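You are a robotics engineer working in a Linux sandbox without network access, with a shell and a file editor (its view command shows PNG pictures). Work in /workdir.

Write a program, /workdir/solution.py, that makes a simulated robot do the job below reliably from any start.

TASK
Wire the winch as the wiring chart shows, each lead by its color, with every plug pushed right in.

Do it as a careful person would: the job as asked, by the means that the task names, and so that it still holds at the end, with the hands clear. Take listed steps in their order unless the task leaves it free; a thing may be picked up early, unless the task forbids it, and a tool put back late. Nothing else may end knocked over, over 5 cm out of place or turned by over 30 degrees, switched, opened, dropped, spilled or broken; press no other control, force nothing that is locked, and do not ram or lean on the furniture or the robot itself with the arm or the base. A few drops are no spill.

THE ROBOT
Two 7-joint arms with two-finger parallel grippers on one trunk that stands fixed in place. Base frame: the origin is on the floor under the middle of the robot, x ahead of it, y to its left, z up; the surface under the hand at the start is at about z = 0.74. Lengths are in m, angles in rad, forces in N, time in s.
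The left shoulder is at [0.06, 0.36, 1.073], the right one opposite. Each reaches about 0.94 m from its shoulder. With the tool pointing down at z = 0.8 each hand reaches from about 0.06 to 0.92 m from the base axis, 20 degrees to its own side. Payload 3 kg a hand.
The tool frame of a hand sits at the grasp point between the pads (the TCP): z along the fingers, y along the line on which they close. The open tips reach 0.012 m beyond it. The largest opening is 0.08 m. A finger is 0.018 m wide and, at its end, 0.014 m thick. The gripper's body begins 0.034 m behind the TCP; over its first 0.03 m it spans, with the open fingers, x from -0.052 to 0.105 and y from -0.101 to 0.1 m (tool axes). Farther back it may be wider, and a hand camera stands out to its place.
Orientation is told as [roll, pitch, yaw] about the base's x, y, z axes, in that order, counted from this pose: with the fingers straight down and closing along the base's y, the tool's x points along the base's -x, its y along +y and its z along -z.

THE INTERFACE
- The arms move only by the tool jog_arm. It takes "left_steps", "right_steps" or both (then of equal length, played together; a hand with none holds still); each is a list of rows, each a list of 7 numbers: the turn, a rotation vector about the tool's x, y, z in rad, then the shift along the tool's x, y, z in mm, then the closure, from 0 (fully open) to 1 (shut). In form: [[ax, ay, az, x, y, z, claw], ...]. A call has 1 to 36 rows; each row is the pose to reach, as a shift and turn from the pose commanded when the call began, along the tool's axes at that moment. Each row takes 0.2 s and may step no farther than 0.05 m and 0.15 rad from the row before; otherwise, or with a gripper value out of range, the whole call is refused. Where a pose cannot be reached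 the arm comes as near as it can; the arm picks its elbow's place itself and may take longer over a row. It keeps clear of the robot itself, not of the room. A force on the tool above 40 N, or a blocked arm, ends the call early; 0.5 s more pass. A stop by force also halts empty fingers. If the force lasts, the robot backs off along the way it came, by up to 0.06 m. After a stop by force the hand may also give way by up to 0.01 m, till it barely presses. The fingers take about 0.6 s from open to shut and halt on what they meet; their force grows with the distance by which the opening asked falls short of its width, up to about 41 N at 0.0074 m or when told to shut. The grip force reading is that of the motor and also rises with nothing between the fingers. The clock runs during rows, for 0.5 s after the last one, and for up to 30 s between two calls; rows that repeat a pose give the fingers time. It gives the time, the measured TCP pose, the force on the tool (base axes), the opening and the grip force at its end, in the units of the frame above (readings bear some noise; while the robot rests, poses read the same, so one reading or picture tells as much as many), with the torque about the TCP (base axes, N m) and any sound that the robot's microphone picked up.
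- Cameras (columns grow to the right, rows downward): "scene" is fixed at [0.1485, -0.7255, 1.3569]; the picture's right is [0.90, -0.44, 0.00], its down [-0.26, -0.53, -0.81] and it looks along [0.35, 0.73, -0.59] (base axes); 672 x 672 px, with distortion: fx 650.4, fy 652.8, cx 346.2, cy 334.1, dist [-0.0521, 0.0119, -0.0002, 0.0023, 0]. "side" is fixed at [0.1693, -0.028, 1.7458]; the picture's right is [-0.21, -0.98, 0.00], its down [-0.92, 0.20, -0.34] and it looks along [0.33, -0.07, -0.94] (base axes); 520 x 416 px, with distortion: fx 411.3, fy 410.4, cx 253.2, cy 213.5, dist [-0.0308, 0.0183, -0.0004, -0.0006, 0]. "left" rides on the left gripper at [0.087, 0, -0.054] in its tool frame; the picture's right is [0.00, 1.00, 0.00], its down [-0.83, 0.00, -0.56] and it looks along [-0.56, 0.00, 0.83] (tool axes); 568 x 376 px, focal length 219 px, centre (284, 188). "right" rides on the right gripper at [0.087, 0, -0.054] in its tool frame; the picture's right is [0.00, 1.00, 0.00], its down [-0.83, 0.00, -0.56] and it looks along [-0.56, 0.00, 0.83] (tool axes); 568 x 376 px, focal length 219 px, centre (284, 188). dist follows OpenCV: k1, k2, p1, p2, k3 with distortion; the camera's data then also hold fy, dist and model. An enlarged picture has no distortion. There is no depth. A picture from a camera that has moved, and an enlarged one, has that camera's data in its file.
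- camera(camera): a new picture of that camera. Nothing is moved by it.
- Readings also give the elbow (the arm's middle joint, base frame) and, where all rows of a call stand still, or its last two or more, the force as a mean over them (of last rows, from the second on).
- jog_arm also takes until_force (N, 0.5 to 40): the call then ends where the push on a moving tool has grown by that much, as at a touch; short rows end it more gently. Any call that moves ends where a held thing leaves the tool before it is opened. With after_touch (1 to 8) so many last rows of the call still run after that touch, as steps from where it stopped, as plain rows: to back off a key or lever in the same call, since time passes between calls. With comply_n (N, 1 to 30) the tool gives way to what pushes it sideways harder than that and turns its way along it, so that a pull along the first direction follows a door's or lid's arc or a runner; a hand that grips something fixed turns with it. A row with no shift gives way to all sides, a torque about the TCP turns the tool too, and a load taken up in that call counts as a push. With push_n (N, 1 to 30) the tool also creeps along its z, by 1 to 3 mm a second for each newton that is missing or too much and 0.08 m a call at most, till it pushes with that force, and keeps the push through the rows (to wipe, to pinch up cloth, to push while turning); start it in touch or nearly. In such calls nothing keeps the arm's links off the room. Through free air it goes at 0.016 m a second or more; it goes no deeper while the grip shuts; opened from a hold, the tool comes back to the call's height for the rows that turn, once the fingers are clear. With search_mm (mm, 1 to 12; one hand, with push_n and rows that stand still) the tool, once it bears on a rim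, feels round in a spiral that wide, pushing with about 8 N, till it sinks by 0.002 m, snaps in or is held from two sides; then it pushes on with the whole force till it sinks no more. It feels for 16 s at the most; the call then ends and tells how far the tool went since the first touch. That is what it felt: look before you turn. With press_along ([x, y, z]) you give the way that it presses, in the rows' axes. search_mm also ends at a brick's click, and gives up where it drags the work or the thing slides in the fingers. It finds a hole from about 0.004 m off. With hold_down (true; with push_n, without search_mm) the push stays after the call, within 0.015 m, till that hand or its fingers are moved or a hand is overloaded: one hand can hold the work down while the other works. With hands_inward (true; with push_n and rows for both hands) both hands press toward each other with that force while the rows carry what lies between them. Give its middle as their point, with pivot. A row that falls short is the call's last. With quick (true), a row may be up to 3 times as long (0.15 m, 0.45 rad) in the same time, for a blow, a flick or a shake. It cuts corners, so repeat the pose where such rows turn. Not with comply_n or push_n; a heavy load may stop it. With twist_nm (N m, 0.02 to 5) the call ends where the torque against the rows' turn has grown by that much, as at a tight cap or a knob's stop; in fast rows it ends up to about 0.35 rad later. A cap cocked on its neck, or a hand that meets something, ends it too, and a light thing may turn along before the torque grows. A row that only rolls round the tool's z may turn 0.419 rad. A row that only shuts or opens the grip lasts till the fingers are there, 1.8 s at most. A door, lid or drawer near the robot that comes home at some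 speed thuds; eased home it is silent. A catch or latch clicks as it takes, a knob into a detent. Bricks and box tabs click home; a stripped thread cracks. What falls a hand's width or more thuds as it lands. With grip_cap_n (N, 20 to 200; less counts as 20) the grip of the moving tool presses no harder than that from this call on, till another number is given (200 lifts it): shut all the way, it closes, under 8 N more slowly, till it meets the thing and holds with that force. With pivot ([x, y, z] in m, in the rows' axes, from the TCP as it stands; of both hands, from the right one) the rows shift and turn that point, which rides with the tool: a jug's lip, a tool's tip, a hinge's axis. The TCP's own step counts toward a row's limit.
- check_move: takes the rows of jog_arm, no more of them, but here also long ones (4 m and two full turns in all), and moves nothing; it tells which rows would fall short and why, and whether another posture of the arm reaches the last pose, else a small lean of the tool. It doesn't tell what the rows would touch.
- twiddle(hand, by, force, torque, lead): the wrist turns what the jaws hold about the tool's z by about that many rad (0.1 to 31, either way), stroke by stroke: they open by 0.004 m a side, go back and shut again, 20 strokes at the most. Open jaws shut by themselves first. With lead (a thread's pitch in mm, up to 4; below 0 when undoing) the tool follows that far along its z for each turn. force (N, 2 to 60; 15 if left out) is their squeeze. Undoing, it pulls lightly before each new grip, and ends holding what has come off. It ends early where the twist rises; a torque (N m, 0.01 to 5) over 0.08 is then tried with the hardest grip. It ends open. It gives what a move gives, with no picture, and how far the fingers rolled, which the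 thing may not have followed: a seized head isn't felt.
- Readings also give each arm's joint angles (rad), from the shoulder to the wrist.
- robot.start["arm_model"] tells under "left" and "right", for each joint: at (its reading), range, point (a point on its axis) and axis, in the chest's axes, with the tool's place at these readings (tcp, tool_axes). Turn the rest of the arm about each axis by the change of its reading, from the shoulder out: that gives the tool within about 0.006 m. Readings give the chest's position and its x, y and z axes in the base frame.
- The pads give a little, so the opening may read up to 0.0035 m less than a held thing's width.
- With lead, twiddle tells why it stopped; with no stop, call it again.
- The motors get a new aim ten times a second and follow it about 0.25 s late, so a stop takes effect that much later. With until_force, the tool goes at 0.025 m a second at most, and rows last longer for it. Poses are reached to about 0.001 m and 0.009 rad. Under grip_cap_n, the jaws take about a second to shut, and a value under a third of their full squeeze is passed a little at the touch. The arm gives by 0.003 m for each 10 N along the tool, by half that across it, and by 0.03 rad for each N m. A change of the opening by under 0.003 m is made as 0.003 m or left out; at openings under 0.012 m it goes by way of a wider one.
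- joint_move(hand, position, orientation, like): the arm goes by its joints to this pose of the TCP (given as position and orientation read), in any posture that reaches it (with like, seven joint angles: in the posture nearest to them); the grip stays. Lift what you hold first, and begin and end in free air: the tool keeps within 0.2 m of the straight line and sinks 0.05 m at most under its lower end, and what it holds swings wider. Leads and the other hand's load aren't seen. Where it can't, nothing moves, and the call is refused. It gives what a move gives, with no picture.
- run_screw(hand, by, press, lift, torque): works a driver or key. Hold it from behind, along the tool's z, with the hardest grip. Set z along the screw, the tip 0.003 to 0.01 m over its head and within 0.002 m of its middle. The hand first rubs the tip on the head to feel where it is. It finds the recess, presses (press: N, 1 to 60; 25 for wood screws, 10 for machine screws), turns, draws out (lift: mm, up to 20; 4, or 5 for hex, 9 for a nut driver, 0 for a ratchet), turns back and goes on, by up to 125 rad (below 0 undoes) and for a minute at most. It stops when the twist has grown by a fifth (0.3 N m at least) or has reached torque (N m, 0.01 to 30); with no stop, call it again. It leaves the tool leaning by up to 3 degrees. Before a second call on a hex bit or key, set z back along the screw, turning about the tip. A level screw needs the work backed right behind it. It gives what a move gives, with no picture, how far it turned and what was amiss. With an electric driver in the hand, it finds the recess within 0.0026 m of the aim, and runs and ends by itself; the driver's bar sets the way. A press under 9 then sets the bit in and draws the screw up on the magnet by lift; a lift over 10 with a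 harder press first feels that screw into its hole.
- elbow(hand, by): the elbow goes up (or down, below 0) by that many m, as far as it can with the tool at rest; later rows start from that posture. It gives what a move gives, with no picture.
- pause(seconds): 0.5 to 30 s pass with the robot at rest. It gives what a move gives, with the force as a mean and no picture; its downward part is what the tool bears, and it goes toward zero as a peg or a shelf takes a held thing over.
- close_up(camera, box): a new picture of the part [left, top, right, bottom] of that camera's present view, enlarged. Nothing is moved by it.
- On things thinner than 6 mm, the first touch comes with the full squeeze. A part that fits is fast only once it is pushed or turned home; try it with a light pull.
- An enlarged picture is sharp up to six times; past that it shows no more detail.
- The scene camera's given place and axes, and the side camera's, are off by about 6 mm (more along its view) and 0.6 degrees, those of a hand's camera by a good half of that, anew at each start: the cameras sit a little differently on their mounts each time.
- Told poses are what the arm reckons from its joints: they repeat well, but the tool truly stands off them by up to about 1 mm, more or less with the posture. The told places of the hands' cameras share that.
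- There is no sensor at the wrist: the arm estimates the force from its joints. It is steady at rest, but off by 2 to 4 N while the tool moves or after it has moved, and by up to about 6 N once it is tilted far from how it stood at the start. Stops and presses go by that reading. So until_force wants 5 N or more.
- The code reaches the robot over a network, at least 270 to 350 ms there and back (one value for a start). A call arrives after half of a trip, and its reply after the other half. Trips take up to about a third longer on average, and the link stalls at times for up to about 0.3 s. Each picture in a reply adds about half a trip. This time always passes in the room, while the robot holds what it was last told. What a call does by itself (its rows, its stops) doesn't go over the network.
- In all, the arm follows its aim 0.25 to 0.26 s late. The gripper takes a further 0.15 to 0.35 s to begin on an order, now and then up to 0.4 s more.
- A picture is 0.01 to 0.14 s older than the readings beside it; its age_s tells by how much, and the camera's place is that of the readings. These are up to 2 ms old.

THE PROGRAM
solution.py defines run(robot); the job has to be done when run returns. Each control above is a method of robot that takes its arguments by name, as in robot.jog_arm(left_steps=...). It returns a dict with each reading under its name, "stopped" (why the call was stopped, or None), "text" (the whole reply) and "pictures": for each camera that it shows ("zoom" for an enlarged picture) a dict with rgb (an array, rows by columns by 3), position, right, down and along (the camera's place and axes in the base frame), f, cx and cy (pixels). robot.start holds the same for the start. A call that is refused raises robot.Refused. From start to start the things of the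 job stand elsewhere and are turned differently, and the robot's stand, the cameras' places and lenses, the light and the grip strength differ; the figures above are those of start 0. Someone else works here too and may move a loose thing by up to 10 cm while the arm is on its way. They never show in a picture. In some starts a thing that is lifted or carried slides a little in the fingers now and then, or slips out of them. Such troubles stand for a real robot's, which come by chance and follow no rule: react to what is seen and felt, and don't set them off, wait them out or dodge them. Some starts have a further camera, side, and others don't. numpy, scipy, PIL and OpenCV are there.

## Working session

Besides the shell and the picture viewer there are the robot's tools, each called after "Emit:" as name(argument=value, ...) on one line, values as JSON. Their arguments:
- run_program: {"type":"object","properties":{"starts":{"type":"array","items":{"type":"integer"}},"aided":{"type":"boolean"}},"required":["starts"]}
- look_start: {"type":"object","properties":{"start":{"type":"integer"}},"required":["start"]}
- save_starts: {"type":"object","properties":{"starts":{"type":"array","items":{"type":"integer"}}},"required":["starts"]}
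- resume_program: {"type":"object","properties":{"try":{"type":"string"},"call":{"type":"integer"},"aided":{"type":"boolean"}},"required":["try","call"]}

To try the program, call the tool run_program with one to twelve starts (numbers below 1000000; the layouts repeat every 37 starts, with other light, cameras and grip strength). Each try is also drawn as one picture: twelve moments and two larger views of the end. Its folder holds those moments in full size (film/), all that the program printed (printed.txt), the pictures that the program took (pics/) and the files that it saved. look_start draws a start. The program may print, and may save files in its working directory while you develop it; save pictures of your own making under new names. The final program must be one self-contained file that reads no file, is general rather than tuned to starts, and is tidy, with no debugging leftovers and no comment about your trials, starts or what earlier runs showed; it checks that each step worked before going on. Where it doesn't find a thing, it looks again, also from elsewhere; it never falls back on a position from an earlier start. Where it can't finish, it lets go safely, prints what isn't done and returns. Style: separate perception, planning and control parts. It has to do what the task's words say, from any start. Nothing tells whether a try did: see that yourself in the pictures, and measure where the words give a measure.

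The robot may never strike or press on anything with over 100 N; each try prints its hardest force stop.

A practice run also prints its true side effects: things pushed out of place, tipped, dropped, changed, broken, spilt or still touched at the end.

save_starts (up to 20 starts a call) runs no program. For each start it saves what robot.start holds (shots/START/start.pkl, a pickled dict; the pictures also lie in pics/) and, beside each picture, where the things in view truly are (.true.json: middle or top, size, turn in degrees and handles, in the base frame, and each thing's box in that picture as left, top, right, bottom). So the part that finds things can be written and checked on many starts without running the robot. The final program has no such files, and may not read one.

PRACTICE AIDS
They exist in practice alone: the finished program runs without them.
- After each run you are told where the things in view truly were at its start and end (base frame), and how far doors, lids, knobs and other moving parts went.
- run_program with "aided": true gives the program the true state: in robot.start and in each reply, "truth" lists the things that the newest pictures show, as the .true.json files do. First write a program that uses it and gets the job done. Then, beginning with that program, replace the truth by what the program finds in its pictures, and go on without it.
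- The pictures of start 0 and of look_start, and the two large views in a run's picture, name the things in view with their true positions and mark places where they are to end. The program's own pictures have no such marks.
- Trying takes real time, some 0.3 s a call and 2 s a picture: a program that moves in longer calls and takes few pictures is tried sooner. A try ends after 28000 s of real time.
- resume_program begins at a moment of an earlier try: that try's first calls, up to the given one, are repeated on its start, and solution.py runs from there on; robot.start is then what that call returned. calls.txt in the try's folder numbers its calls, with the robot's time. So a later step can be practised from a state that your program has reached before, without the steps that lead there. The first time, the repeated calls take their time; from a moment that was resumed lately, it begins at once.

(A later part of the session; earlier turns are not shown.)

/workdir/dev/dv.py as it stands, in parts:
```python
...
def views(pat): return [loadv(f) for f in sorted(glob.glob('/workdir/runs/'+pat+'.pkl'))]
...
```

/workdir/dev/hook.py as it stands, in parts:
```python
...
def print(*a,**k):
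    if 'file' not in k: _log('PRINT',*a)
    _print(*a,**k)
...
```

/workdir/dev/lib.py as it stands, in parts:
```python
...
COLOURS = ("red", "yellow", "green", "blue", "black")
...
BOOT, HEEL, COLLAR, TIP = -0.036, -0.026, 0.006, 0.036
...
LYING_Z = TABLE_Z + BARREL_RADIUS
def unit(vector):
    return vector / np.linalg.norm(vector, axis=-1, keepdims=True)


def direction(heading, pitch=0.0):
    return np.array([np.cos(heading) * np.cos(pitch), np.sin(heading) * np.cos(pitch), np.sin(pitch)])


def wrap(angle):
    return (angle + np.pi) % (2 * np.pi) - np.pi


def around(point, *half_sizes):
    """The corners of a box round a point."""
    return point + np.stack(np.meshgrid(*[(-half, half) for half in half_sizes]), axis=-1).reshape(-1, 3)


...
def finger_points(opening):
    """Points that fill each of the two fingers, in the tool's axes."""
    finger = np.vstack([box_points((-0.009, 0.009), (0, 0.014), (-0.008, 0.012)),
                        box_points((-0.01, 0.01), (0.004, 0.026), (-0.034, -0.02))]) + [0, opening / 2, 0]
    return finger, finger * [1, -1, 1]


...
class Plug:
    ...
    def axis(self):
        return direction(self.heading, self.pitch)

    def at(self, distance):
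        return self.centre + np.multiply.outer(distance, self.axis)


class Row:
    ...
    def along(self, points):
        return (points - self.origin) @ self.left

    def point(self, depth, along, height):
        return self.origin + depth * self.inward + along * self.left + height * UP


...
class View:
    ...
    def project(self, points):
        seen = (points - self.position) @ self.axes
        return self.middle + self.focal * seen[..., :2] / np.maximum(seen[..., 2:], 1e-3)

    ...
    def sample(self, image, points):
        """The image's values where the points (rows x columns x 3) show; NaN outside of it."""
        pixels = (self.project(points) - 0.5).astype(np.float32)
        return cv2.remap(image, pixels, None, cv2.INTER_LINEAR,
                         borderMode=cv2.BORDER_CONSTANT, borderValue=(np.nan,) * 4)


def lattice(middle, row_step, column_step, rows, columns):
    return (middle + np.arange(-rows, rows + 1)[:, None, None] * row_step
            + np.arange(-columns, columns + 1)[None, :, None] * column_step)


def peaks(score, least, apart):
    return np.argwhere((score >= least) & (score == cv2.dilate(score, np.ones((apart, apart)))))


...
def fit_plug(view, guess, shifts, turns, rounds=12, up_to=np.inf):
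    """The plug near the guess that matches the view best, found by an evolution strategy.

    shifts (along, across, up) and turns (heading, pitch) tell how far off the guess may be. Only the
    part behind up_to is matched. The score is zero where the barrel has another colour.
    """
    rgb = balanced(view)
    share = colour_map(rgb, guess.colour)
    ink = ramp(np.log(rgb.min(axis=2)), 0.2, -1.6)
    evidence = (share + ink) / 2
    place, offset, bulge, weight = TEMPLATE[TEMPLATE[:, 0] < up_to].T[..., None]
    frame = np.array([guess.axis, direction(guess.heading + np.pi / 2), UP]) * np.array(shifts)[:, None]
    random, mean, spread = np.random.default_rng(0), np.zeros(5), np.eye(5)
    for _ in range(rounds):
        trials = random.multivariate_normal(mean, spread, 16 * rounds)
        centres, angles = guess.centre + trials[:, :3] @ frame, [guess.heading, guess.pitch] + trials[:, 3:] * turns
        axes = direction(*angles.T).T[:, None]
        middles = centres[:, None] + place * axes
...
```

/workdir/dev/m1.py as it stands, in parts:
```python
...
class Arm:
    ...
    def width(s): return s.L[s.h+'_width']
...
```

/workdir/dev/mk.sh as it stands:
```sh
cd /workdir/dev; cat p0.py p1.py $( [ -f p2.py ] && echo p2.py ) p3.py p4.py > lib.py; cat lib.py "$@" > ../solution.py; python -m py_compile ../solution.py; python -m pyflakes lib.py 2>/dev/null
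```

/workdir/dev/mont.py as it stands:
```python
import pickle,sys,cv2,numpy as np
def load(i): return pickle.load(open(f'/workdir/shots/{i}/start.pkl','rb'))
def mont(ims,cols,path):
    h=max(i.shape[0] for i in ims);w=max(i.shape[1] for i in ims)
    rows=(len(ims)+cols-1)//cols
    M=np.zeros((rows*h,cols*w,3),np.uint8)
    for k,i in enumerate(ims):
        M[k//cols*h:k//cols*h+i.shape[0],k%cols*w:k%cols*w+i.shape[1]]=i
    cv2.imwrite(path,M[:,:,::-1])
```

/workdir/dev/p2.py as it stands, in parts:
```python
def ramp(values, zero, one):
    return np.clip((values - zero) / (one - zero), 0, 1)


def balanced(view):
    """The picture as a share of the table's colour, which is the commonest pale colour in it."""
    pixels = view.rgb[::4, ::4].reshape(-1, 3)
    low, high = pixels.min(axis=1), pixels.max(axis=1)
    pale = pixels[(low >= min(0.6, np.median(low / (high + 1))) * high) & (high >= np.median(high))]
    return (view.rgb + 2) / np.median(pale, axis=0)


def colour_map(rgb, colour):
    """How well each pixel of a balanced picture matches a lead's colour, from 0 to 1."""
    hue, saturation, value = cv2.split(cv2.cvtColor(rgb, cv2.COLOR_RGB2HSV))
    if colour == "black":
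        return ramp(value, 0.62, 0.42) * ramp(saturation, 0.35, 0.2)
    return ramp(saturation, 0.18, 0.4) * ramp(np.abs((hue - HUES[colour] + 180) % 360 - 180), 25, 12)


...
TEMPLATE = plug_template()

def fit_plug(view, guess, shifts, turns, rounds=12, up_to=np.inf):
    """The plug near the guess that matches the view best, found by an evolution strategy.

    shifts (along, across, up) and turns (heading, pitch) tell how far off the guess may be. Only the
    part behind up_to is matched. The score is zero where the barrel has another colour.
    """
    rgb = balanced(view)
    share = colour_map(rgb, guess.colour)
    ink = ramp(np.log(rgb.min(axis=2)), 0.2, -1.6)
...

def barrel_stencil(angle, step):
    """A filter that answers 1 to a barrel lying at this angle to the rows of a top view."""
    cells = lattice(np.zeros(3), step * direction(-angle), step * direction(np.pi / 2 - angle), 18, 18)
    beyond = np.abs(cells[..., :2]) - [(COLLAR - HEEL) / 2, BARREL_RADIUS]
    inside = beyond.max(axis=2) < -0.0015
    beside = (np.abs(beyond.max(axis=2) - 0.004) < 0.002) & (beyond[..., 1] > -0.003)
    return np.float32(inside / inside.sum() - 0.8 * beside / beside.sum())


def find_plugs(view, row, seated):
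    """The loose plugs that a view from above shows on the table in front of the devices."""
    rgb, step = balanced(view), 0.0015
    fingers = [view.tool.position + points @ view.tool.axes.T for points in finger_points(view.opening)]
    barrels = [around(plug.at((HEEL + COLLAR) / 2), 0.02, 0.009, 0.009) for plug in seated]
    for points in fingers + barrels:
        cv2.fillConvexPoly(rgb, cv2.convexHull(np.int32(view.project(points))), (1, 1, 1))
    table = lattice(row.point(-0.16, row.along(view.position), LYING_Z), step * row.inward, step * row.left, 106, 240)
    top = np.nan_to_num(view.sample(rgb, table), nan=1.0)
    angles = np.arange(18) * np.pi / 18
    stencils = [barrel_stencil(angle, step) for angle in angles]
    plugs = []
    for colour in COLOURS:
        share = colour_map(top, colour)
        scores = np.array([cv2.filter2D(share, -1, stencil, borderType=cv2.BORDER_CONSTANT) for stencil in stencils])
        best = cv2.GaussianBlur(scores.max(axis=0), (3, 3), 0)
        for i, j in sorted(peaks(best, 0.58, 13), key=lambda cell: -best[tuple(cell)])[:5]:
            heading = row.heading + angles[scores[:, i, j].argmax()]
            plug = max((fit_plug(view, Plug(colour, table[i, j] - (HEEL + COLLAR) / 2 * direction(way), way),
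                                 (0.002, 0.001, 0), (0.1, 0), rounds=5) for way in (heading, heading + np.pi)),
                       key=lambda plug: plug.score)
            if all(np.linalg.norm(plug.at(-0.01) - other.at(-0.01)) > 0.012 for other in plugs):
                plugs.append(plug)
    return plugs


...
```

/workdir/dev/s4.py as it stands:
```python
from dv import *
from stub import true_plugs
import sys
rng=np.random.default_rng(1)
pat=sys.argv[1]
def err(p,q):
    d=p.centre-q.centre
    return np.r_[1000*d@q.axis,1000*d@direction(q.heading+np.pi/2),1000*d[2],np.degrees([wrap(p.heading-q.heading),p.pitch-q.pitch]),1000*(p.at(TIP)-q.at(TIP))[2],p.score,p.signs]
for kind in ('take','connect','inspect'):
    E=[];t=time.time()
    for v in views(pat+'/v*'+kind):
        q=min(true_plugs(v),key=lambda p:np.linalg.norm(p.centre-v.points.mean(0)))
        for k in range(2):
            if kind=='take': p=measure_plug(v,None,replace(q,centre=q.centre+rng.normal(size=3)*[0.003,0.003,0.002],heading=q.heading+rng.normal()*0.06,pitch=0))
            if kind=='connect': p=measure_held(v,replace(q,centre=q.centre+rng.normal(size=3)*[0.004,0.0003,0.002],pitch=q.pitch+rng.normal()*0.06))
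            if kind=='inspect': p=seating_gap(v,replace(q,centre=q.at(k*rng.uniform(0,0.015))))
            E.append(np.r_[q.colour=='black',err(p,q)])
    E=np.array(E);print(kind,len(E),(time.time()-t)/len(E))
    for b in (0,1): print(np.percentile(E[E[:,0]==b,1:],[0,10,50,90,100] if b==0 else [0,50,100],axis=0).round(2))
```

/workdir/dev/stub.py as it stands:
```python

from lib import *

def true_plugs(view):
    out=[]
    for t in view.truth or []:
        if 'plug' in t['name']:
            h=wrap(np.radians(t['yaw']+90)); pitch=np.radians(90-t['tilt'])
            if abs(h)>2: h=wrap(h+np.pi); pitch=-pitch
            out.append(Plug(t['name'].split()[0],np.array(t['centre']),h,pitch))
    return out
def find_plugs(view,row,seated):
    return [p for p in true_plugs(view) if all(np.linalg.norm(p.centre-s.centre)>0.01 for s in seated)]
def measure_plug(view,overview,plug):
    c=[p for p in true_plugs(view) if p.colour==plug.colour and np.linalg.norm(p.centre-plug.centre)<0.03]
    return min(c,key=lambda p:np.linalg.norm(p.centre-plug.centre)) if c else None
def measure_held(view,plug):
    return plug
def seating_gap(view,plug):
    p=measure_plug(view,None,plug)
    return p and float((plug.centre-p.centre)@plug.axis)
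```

View /workdir/v/s.png

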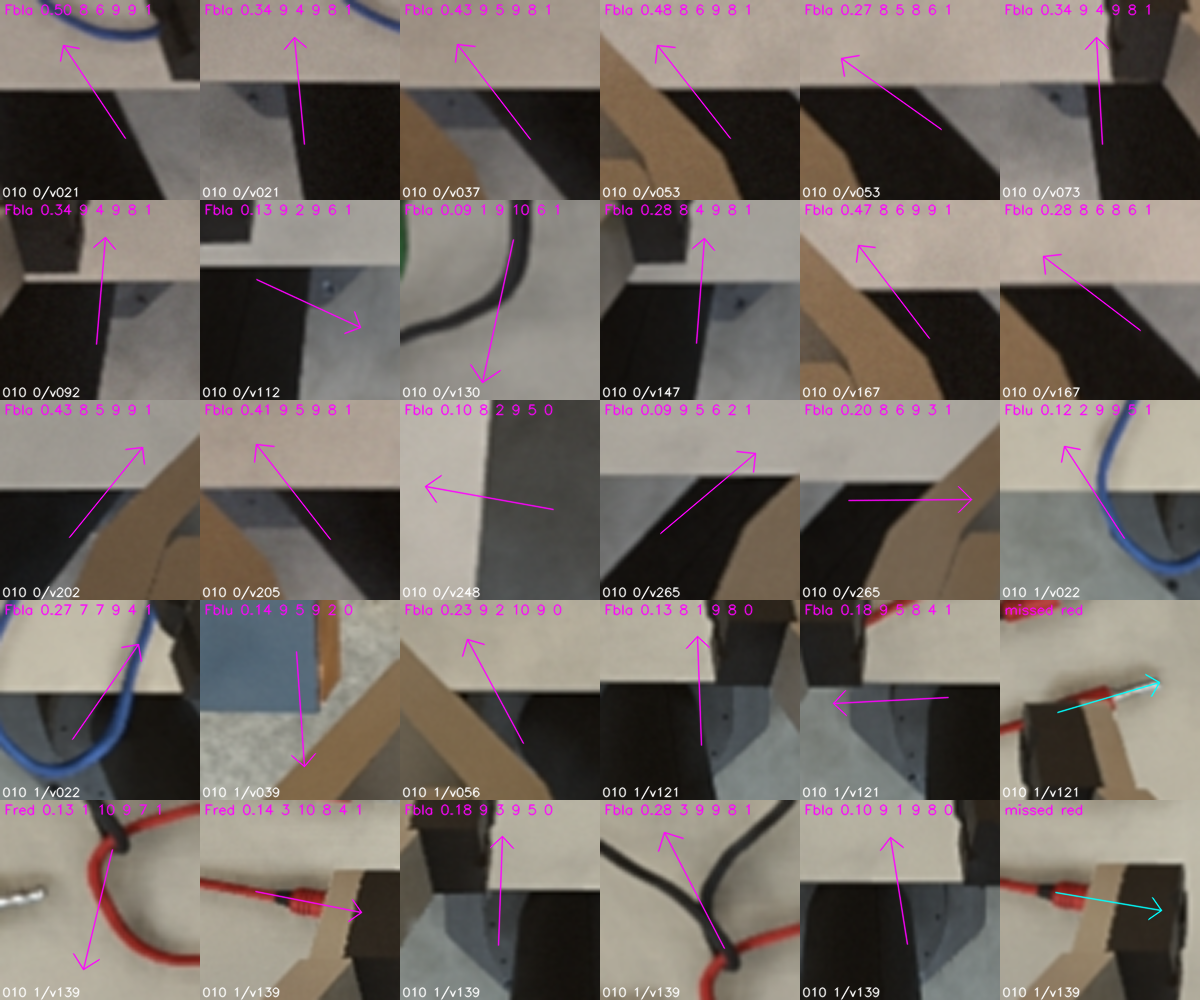

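```bash
cd /workdir/dev; cat > s5.py <<'E'
from dv import *
from stub import true_plugs
def err(p,q):
    d=p.centre-q.centre
    return np.r_[1000*d@q.axis,1000*d[2],np.degrees(p.pitch-q.pitch),100*p.signs[-1]].round(1)
for kind,sh,tu in (('connect',(0.005,0.0007,0.002),(0.015,0.07)),('take',(0.004, 0.003, 0.003), (0.08, 0.08))):
  for v in views('010*/v*'+kind)[::2][:9]:
    q=min(true_plugs(v),key=lambda p:np.linalg.norm(p.centre-v.points.mean(0)))
    g=replace(q,centre=q.centre+[0.004,0,0.002],pitch=0.06)
    print(v.name[9:15],q.colour[:3],'fixed z',err(fit_plug(v,q,(0.001,0.001,0),(0.01,0)),q),'from truth',err(fit_plug(v,q,sh,tu,rounds=30),q),'off12',err(fit_plug(v,g,sh,tu),q),'off30',err(fit_plug(v,g,sh,tu,rounds=30),q))
E
python s5.py
```

```text
0/v066 gre fixed z [ 1.   0.   0.  25.2] from truth [-0.9 -3.  -3.2 26.7] off12 [ 0.8 -0.6  2.2 26.4] off30 [ 0.9 -0.5  2.3 26.4]
0/v105 bla fixed z [ 0.   0.   0.  35.8] from truth [ 0.2 -2.9 -7.2 37.4] off12 [ 0.  -0.4 -1.2 36.2] off30 [ 0.3 -2.6 -6.5 37.3]
0/v140 red fixed z [-0.4  0.   0.  39.8] from truth [ 0.1  1.4  1.5 41. ] off12 [ 0.1  1.8  2.4 41. ] off30 [ 0.1  1.6  1.8 41. ]
0/v221 yel fixed z [ 1.4  0.   0.  34.9] from truth [ 2.   3.2  0.8 38.9] off12 [ 2.   3.3  1.  38.8] off30 [ 2.   3.3  0.9 38.9]
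0/v258 blu fixed z [-0.6  0.   0.  37.8] from truth [-1.7 -1.6  0.3 38.7] off12 [-0.1  1.4  2.4 37.8] off30 [-1.7 -1.3  1.1 38.6]
1/v069 gre fixed z [-0.6  0.   0.  29.6] from truth [-3.  -4.6 -3.7 32.3] off12 [-0.5 -1.   2.  31.3] off30 [-1.1 -0.7  3.9 31.6]
1/v132 bla fixed z [-2.  -0.1  0.  23. ] from truth [-1.1 -1.  -9.6 28.8] off12 [-1.  -0.8 -9.6 28.8] off30 [-1.  -0.8 -9.5 28.8]
1/v249 yel fixed z [-0.3  0.   0.  37.1] from truth [-0.2  1.2  2.  38.1] off12 [-0.2  1.2  2.  38.1] off30 [-0.2  1.2  2.  38.1]
1/v286 blu fixed z [-0.5  0.   0.  37.8] from truth [-0.1  1.2  1.7 38.6] off12 [-0.   1.6  2.5 38.6] off30 [-0.   1.6  2.5 38.6]
0/v025 yel fixed z [ 0.1  0.   0.  41.2] from truth [ 1.   3.6  1.5 43.9] off12 [ 1.1  4.2  2.4 43.9] off30 [ 1.1  4.1  2.3 43.9]
0/v058 gre fixed z [-0.1  0.   0.  35.8] from truth [-0.9 -4.2 -2.3 37.7] off12 [-0.8 -3.6 -1.8 37.6] off30 [-0.9 -3.6 -1.6 37.6]
0/v097 bla fixed z [-0.   0.   0.  29.3] from truth [ 0.2  0.8  0.1 29.6] off12 [ 0.2  1.3  1.7 29.5] off30 [ 0.2  1.2  1.6 29.6]
0/v132 red fixed z [ 0.   0.   0.  41.5] from truth [ 0.6  2.8  1.9 42.7] off12 [ 0.6  2.9  2.  42.7] off30 [ 0.6  2.9  2.1 42.7]
0/v169 blu fixed z [ 0.6  0.   0.  40.4] from truth [ 1.   1.8 -0.7 41.1] off12 [ 1.   1.9 -0.3 41. ] off30 [ 1.   1.8 -0.2 41.1]
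0/v207 yel fixed z [ 0.2  0.   0.  50.4] from truth [ 0.5  2.3  1.6 52. ] off12 [ 0.6  2.4  1.8 52. ] off30 [ 0.5  2.3  1.7 52. ]
0/v250 blu fixed z [ 0.8  0.   0.  42. ] from truth [ 1.3  2.  -2.3 43.1] off12 [ 1.4  2.6  0.1 43. ] off30 [ 1.4  2.7  0.2 43. ]
1/v026 yel fixed z [-1.5  0.   0.  35.9] from truth [-0.4  3.9 -1.8 39.4] off12 [-0.4  4.  -1.6 39.1] off30 [-0.4  4.3 -0.6 39.4]
1/v061 gre fixed z [-1.2  0.   0.  38.1] from truth [-2.5 -4.8 -3.9 40.9] off12 [-2.4 -4.3 -2.3 40.7] off30 [-2.4 -4.3 -2.6 40.8]
```

```bash
cd /workdir/dev; sed -i 's/    evidence = (share + ink) \/ 2/    evidence = EV(rgb,share,ink)/' p2.py; sh mk.sh; cat > s5.py <<'E'
from dv import *
import lib
from stub import true_plugs
def err(p,q):
    d=p.centre-q.centre
    return np.r_[1000*d@q.axis,1000*d[2],np.degrees(p.pitch-q.pitch),1000*(p.at(TIP)-q.at(TIP))[2],100*p.signs[-1]]
evs={'lin':lambda r,s,i:1-r.min(2),'lin+c':lambda r,s,i:1-r.min(2)+0.5*(r.max(2)-r.min(2)),'sqrt+c':lambda r,s,i:1.5-1.5*np.sqrt(r.min(2))+0.5*(r.max(2)-r.min(2)),'log':lambda r,s,i:i,'log+c':lambda r,s,i:i+0.4*(r.max(2)-r.min(2))}
rng=np.random.default_rng(0)
for kind,sh,tu in (('connect',(0.005,0.0007,0.002),(0.015,0.07)),('take',(0.004, 0.003, 0.003), (0.08, 0.08))):
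  vs=views('010*/v*'+kind)
  for n,ev in evs.items():
    lib.EV=ev;E=[]
    for v in vs:
        q=min(true_plugs(v),key=lambda p:np.linalg.norm(p.centre-v.points.mean(0)))
        g=replace(q,centre=q.centre+rng.normal(size=3)*[0.003,0,0.002],pitch=rng.normal()*0.05)
        E.append(err(fit_plug(v,g,sh,tu,rounds=14),q))
    E=np.array(E);print(kind,n,'mean',E.mean(0).round(1),'sd',E.std(0).round(1),'max',np.abs(E).max(0).round(1))
E
python s5.py
```

```text
connect lin mean [ 0.2  1.  -0.1  1.  28.4] sd [0.5 0.6 2.3 1.9 3.5] max [ 1.4  1.7  8.7  5.4 34.2]
connect lin+c mean [ 0.2  0.9  0.2  1.  32.8] sd [0.5 0.6 2.7 2.  6.1] max [ 1.4  1.6  8.9  5.7 43.9]
connect sqrt+c mean [ 0.   0.2 -0.7 -0.2 37.6] sd [0.7 1.5 2.6 2.8 6.4] max [ 1.4  3.3  8.1  6.  49.7]
connect log mean [-0.1 -0.1 -1.5 -1.1 26.2] sd [0.8 2.4 3.5 4.3 3.6] max [ 2.5  7.3  9.7 10.6 31.8]
connect log+c mean [ 0.2  0.4 -1.  -0.2 29.7] sd [0.6 1.2 3.  2.9 5.5] max [ 1.4  2.2  9.3  6.5 39.7]
take lin mean [ 0.1  0.8 -0.6  0.4 20. ] sd [0.7 1.5 2.4 2.6 4.6] max [ 1.4  3.1  7.5  7.4 34.3]
take lin+c mean [-0.1 -0.2 -2.3 -1.6 30.3] sd [0.6 1.2 2.1 2.2 8.4] max [ 1.3  3.5  8.9  6.7 52.5]
take sqrt+c mean [-0.2 -0.5 -1.6 -1.4 33.6] sd [0.7 1.4 2.8 2.8 8.8] max [ 1.4  4.7 10.2  7.7 57.4]
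take log mean [-0.2 -1.4 -3.  -3.3 26.2] sd [0.7 2.1 3.1 3.7 4.8] max [ 1.6  4.7  9.4 10.6 41.4]
take log+c mean [-0.3 -1.2 -2.8 -3.  34.4] sd [0.7 1.9 3.  3.5 7.5] max [ 1.4  6.1  9.1 11.8 55.1]
```

```bash
cd /workdir/dev; python - <<'E'
s=open('p2.py').read()
a=s.index("def fit_plug("); b=s.index("def barrel_stencil("); c=s.index("def find_plugs(")
s=s[:a]+'''class Matcher:
    """Fits and judges plugs of one colour in one view."""

    def __init__(self, view, colour):
        rgb = balanced(view)
        self.view, self.share = view, colour_map(rgb, colour)
        self.ink = 1 - rgb.min(axis=2)
        self.evidence = self.ink + np.ptp(rgb, axis=2) / 2

    def fit(self, guess, shifts, turns, rounds=14, up_to=np.inf):
        """The plug near the guess whose outline, behind up_to, matches best; found by an evolution strategy.

        shifts (along, across, toward the camera) and turns (heading, pitch) tell how far off the guess may be.
        """
        camera = self.view.position
        place, offset, bulge, weight = TEMPLATE[TEMPLATE[:, 0] < up_to].T[..., None]
        frame = np.diag(shifts) @ [guess.axis, direction(guess.heading + np.pi / 2), unit(camera - guess.centre)]
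        random, mean, spread = np.random.default_rng(0), np.zeros(5), np.eye(5)
        for _ in range(rounds):
            trials = random.multivariate_normal(mean, spread, 16 * rounds)
            centres, angles = guess.centre + trials[:, :3] @ frame, [guess.heading, guess.pitch] + trials[:, 3:] * turns
            axes = direction(*angles.T).T[:, None]
            middles = centres[:, None] + place * axes
            side = unit(np.cross(centres[:, None] - camera, axes))
            near = np.cross(side, axes) * np.sign(np.sum((middles - camera) * axes, axis=-1, keepdims=True))
            values = np.nan_to_num(self.view.sample(self.evidence, middles + offset * side + bulge * near))
            scores = 2 * values @ weight[:, 0] / len(weight)
            order = np.argsort(0.001 * np.sum(trials ** 2, axis=1) - scores)
            best = trials[order[:2 * rounds]]
            mean, spread = best.mean(axis=0), (best - mean).T @ (best - mean) / len(best)
        return Plug(guess.colour, centres[order[0]], *wrap(angles[order[0]]), scores[order[0]])

    def slide(self, guess, places, *spreads, **options):
        """The best of the fits that begin at these places along the guess's axis."""
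        return max((self.fit(replace(guess, centre=centre), *spreads, **options) for centre in guess.at(places)),
                   key=lambda plug: plug.score)

    def strips(self, image, plug, start, end, offsets=(0,)):
        """The image's means on lines along the plug, at these offsets from its axis."""
        side = unit(np.cross(plug.centre - self.view.position, plug.axis))
        lines = plug.at(np.linspace(start, end, 12)) + np.multiply.outer(offsets, side)[:, None]
        return np.nan_to_num(self.view.sample(image, lines)).mean(axis=1)

    def filling(self, plug, start=HEEL + 0.005):
        """How much of the barrel has the colour, over its whole width."""
        return self.strips(self.share, plug, start, COLLAR - 0.002, (-0.005, 0, 0.005)).min()

    def pointing(self, plug):
        """By how much the boot is darker than the pin; below zero for a plug that is turned round."""
        return (self.strips(self.ink, plug, BOOT, HEEL - 0.002)
                - self.strips(self.ink, plug, COLLAR + 0.003, COLLAR + 0.016))[0]

    def likeness(self, plug):
        """From 0 to 1, how sure it is that a loose plug lies there."""
        beside = self.strips(self.share, plug, HEEL, COLLAR, (-0.0105, 0.0105)).mean()
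        ahead = self.strips(self.share, plug, COLLAR + 0.004, TIP, (-0.005, 0, 0.005)).mean()
        plug.signs = np.array([self.filling(plug), self.pointing(plug), beside, ahead, plug.score])
        return (ramp(self.filling(plug), 0.25, 0.8) * ramp(self.pointing(plug), 0.05, 0.45)
                * ramp(beside, 0.7, 0.2) * ramp(ahead, 0.7, 0.2) * ramp(plug.score, 0.04, 0.14))


'''+s[b:c]+'''def find_plugs(view, row, seated, colours=COLOURS):
    """The loose plugs that a view from above shows on the table in front of the devices."""
    rgb, step, middle = balanced(view), 0.0015, (HEEL + COLLAR) / 2
    fingers = [view.tool.position + points @ view.tool.axes.T for points in finger_points(view.opening)]
    for points in fingers + [around(plug.at(middle), 0.02, 0.009, 0.009) for plug in seated]:
        cv2.fillConvexPoly(rgb, cv2.convexHull(np.int32(view.project(points))), (1, 1, 1))
    table = lattice(row.point(-0.148, row.along(view.position), LYING_Z), step * row.inward, step * row.left, 98, 240)
    top = np.nan_to_num(view.sample(rgb, table), nan=1.0)
    angles = np.arange(18) * np.pi / 18
    stencils = [barrel_stencil(angle, step) for angle in angles]
    plugs = []
    for colour in colours:
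        matcher, share, found = Matcher(view, colour), colour_map(top, colour), []
        answers = np.array([cv2.filter2D(share, -1, stencil, borderType=cv2.BORDER_CONSTANT) for stencil in stencils])
        best = cv2.GaussianBlur(answers.max(axis=0), (3, 3), 0)
        for i, j in sorted(peaks(best, 0.55, 13), key=lambda cell: -best[tuple(cell)])[:6]:
            for heading in row.heading + angles[answers[:, i, j].argmax()] + np.array([0, np.pi]):
                guess = Plug(colour, table[i, j] - middle * direction(heading), heading)
                plug = matcher.fit(guess, (0.002, 0.001, 0), (0.1, 0), rounds=5)
                plug.score = matcher.likeness(plug); found.append(plug)
        for plug in sorted(found, key=lambda plug: -plug.score):
            if plug.score > 0.02 and all(np.linalg.norm(plug.at(middle) - other.at(middle)) > 0.012 for other in plugs):
                plugs.append(plug)
    return plugs


def measure_plug(view, row, seated, expected):
    """A loose plug's pose from a close view, or None if it is not near its expected place."""
    def distance(plug):
        return np.linalg.norm(plug.centre - expected.centre)

    plug = min(find_plugs(view, row, seated, [expected.colour]), key=distance, default=None)
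    if plug is None or distance(plug) > 0.035:
        return None
    return Matcher(view, plug.colour).fit(plug, (0.0015, 0.001, 0.006), (0.03, 0.04))


def measure_held(view, expected, slant):
    """The pose of the plug in the fingers, which may be pitched by about the slant; None if it is amiss."""
    matcher = Matcher(view, expected.colour)
    plug = matcher.slide(expected, np.array([-0.008, 0, 0.008]), (0.003, 0.0007, 0.002), (0.015, slant))
    plug.signs = np.array([matcher.filling(plug, start=-0.008), matcher.pointing(plug), 0, 0, plug.score])
    return plug


def seating_gap(view, seated):
    """How far a socket's plug stands out from its seated place, or None if there is none of its colour."""
    matcher = Matcher(view, seated.colour)
    plug = matcher.slide(seated, -0.006 * np.arange(5), (0.002, 0.0007, 0.0005), (0.02, 0.02), rounds=8, up_to=COLLAR + 0.003)
    plug.signs = np.array([matcher.filling(plug), 0, 0, 0, plug.score])
    return plug


'''
open('p2.py','w').write(s)
s=open('s4.py').read()
s=s.replace("measure_plug(v,None,","measure_plug(v,v.row,[],").replace("pitch=q.pitch+rng.normal()*0.06))","pitch=0),0.05*k)").replace("q.at(k*rng.uniform(0,0.015))","q.at(k*rng.uniform(0,0.025))")
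open('s4.py','w').write(s)
E
sh mk.sh; python s3.py '010*/v*find' 0.02; python s4.py '010*'
```

```text
time 0.7065177868152487 87 6
[[-1.67 -2.05 -4.88  0.29  0.55  0.17  0.    0.    0.14]
 [-0.91 -0.94 -3.12  0.53  0.67  0.31  0.    0.    0.18]
 [ 0.47  0.08  0.76  1.    1.    0.56  0.    0.    0.24]
 [ 1.73  1.68  3.4   1.    1.    0.93  0.1   0.04  0.29]
 [ 5.99  3.22  4.3   1.    1.    1.03  0.13  0.18  0.32]]Traceback (most recent call last):
  File "/workdir/dev/s4.py", line 17, in <module>
    E.append(np.r_[q.colour=='black',err(p,q)])
                                     ~~~^^^^^
  File "/workdir/dev/s4.py", line 8, in err
    return np.r_[1000*d@q.axis,1000*d@direction(q.heading+np.pi/2),1000*d[2],np.degrees([wrap(p.heading-q.heading),p.pitch-q.pitch]),1000*(p.at(TIP)-q.at(TIP))[2],p.score,p.signs]
                                                                                                                                                                           ^^^^^^^
AttributeError: 'Plug' object has no attribute 'signs'
```

View /workdir/v/s.png

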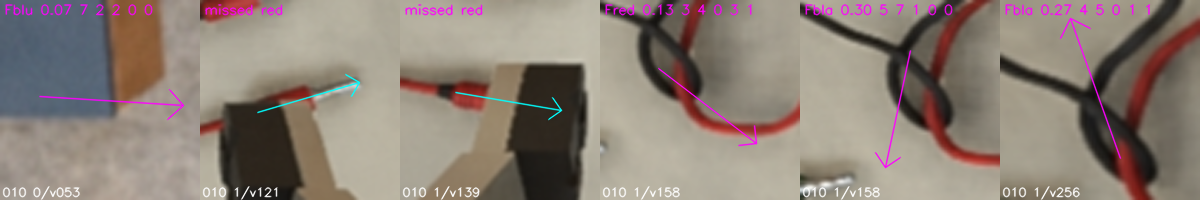

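```bash
cd /workdir/dev; sed -i 's/,p.score,p.signs\]/,getattr(p,"signs",np.zeros(5))[[0,1]],p.score]/' s4.py; python s4.py '010*'; grep -c . ../runs/010_start0/log.txt; python - <<'E'
import re,collections
for n in (0,1):
    R=collections.Counter();S=collections.Counter();C=collections.Counter();tp=0
    for l in open(f'/workdir/runs/010_start{n}/log.txt'):
        m=re.match(r'\d+ (jm|jog)\d* . t ([\d.]+) .* real (\d+)(.*)',l)
        if m:
            k=m[1]+('_press' if 'first touch' in m[4] else '_stop' if 'stopped' in m[4] else '');R[k]+=int(m[3]);S[k]+=float(m[2])-tp;C[k]+=1;tp=float(m[2])
    print({k:(C[k],round(S[k]),R[k]) for k in R})
E
grep -n -i "force" ../runs/010_start0/log.txt | grep -v "as was asked" | cut -c1-420 | head -4
```

```text
take 54 0.2844970535348963
[[-1.34 -0.84 -1.63 -1.24 -2.99 -3.51  0.    0.    0.2 ]
 [-1.13 -0.52 -1.31 -0.77 -1.88 -2.48  0.    0.    0.24]
 [-0.17 -0.11  0.31 -0.06 -1.3  -0.47  0.    0.    0.32]
 [ 0.82  0.69  1.32  0.98  0.15  0.61  0.    0.    0.4 ]
 [ 1.25  1.93  2.61  1.68  0.64  2.8   0.    0.    0.53]]
[[-0.65 -0.36  0.88 -0.55 -5.87 -2.06  0.    0.    0.19]
 [ 0.01  0.25  1.12 -0.32  0.43  1.17  0.    0.    0.2 ]
 [ 0.54  0.55  1.62  2.17  0.88  1.87  0.    0.    0.21]]
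connect 36 0.30221307939953274
[[-0.43 -0.74 -0.44 -0.32 -1.75 -1.53  0.78  0.97  0.26]
 [-0.25 -0.47  0.16 -0.09 -0.28  0.35  0.79  1.    0.27]
 [ 0.12  0.13  0.92  0.21  0.    0.98  1.    1.05  0.35]
 [ 0.94  0.81  1.46  0.56  1.44  2.28  1.    1.12  0.4 ]
 [ 1.39  0.84  1.71  0.63  4.95  3.17  1.    1.18  0.44]]
[[-0.76 -0.31  0.3  -0.65 -8.14 -4.81  0.82  0.71  0.2 ]
 [-0.02 -0.02  0.77  0.27 -0.2   0.61  0.91  1.03  0.26]
 [ 1.    1.03  1.77  1.57  1.15  1.77  0.95  1.05  0.31]]
inspect 36 0.1587423947122362
[[-0.48 -0.37 -0.47 -0.72 -4.3  -3.17  0.92  0.    0.35]
 [-0.34 -0.26 -0.23 -0.31 -0.27  0.13  0.98  0.    0.44]
 [ 0.68  0.04  0.38  0.04  2.12  1.33  1.    0.    0.59]
 [ 1.66  0.52  0.72  0.62  2.92  2.37  1.    0.    0.75]
 [ 2.5   0.91  1.07  1.97  3.19  3.07  1.    0.    0.77]]
[[-0.39 -0.02 -0.16 -0.2  -0.43  0.03  1.    0.    0.37]
 [ 0.1   0.15  0.27  0.18  0.01  0.2   1.    0.    0.44]
 [ 0.78  0.49  0.69  0.63  0.64  1.09  1.    0.    0.49]]
379
{'jog': (84, 142, 223), 'jm': (108, 250, 446), 'jog_stop': (18, 52, 80), 'jog_press': (10, 62, 187)}
{'jog': (103, 182, 268), 'jm': (115, 255, 445), 'jog_stop': (17, 51, 92), 'jog_press': (8, 50, 146)}
264:198 jog13 r t 351.4 [0.4932, -0.5508, 0.7552] [-0.002, 0.495, -3.14] w 0.0137 F [0.2, 1.6, -0.4] q [-1.83, 1.15, 1.0, 2.39, -2.15, 0.48, -2.3] real 8 ['stops so far: 1, the hardest at 40 N', 'stopped in row 13 (right hand): the force on the tool passed its limit at 40 N (the readin']
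```

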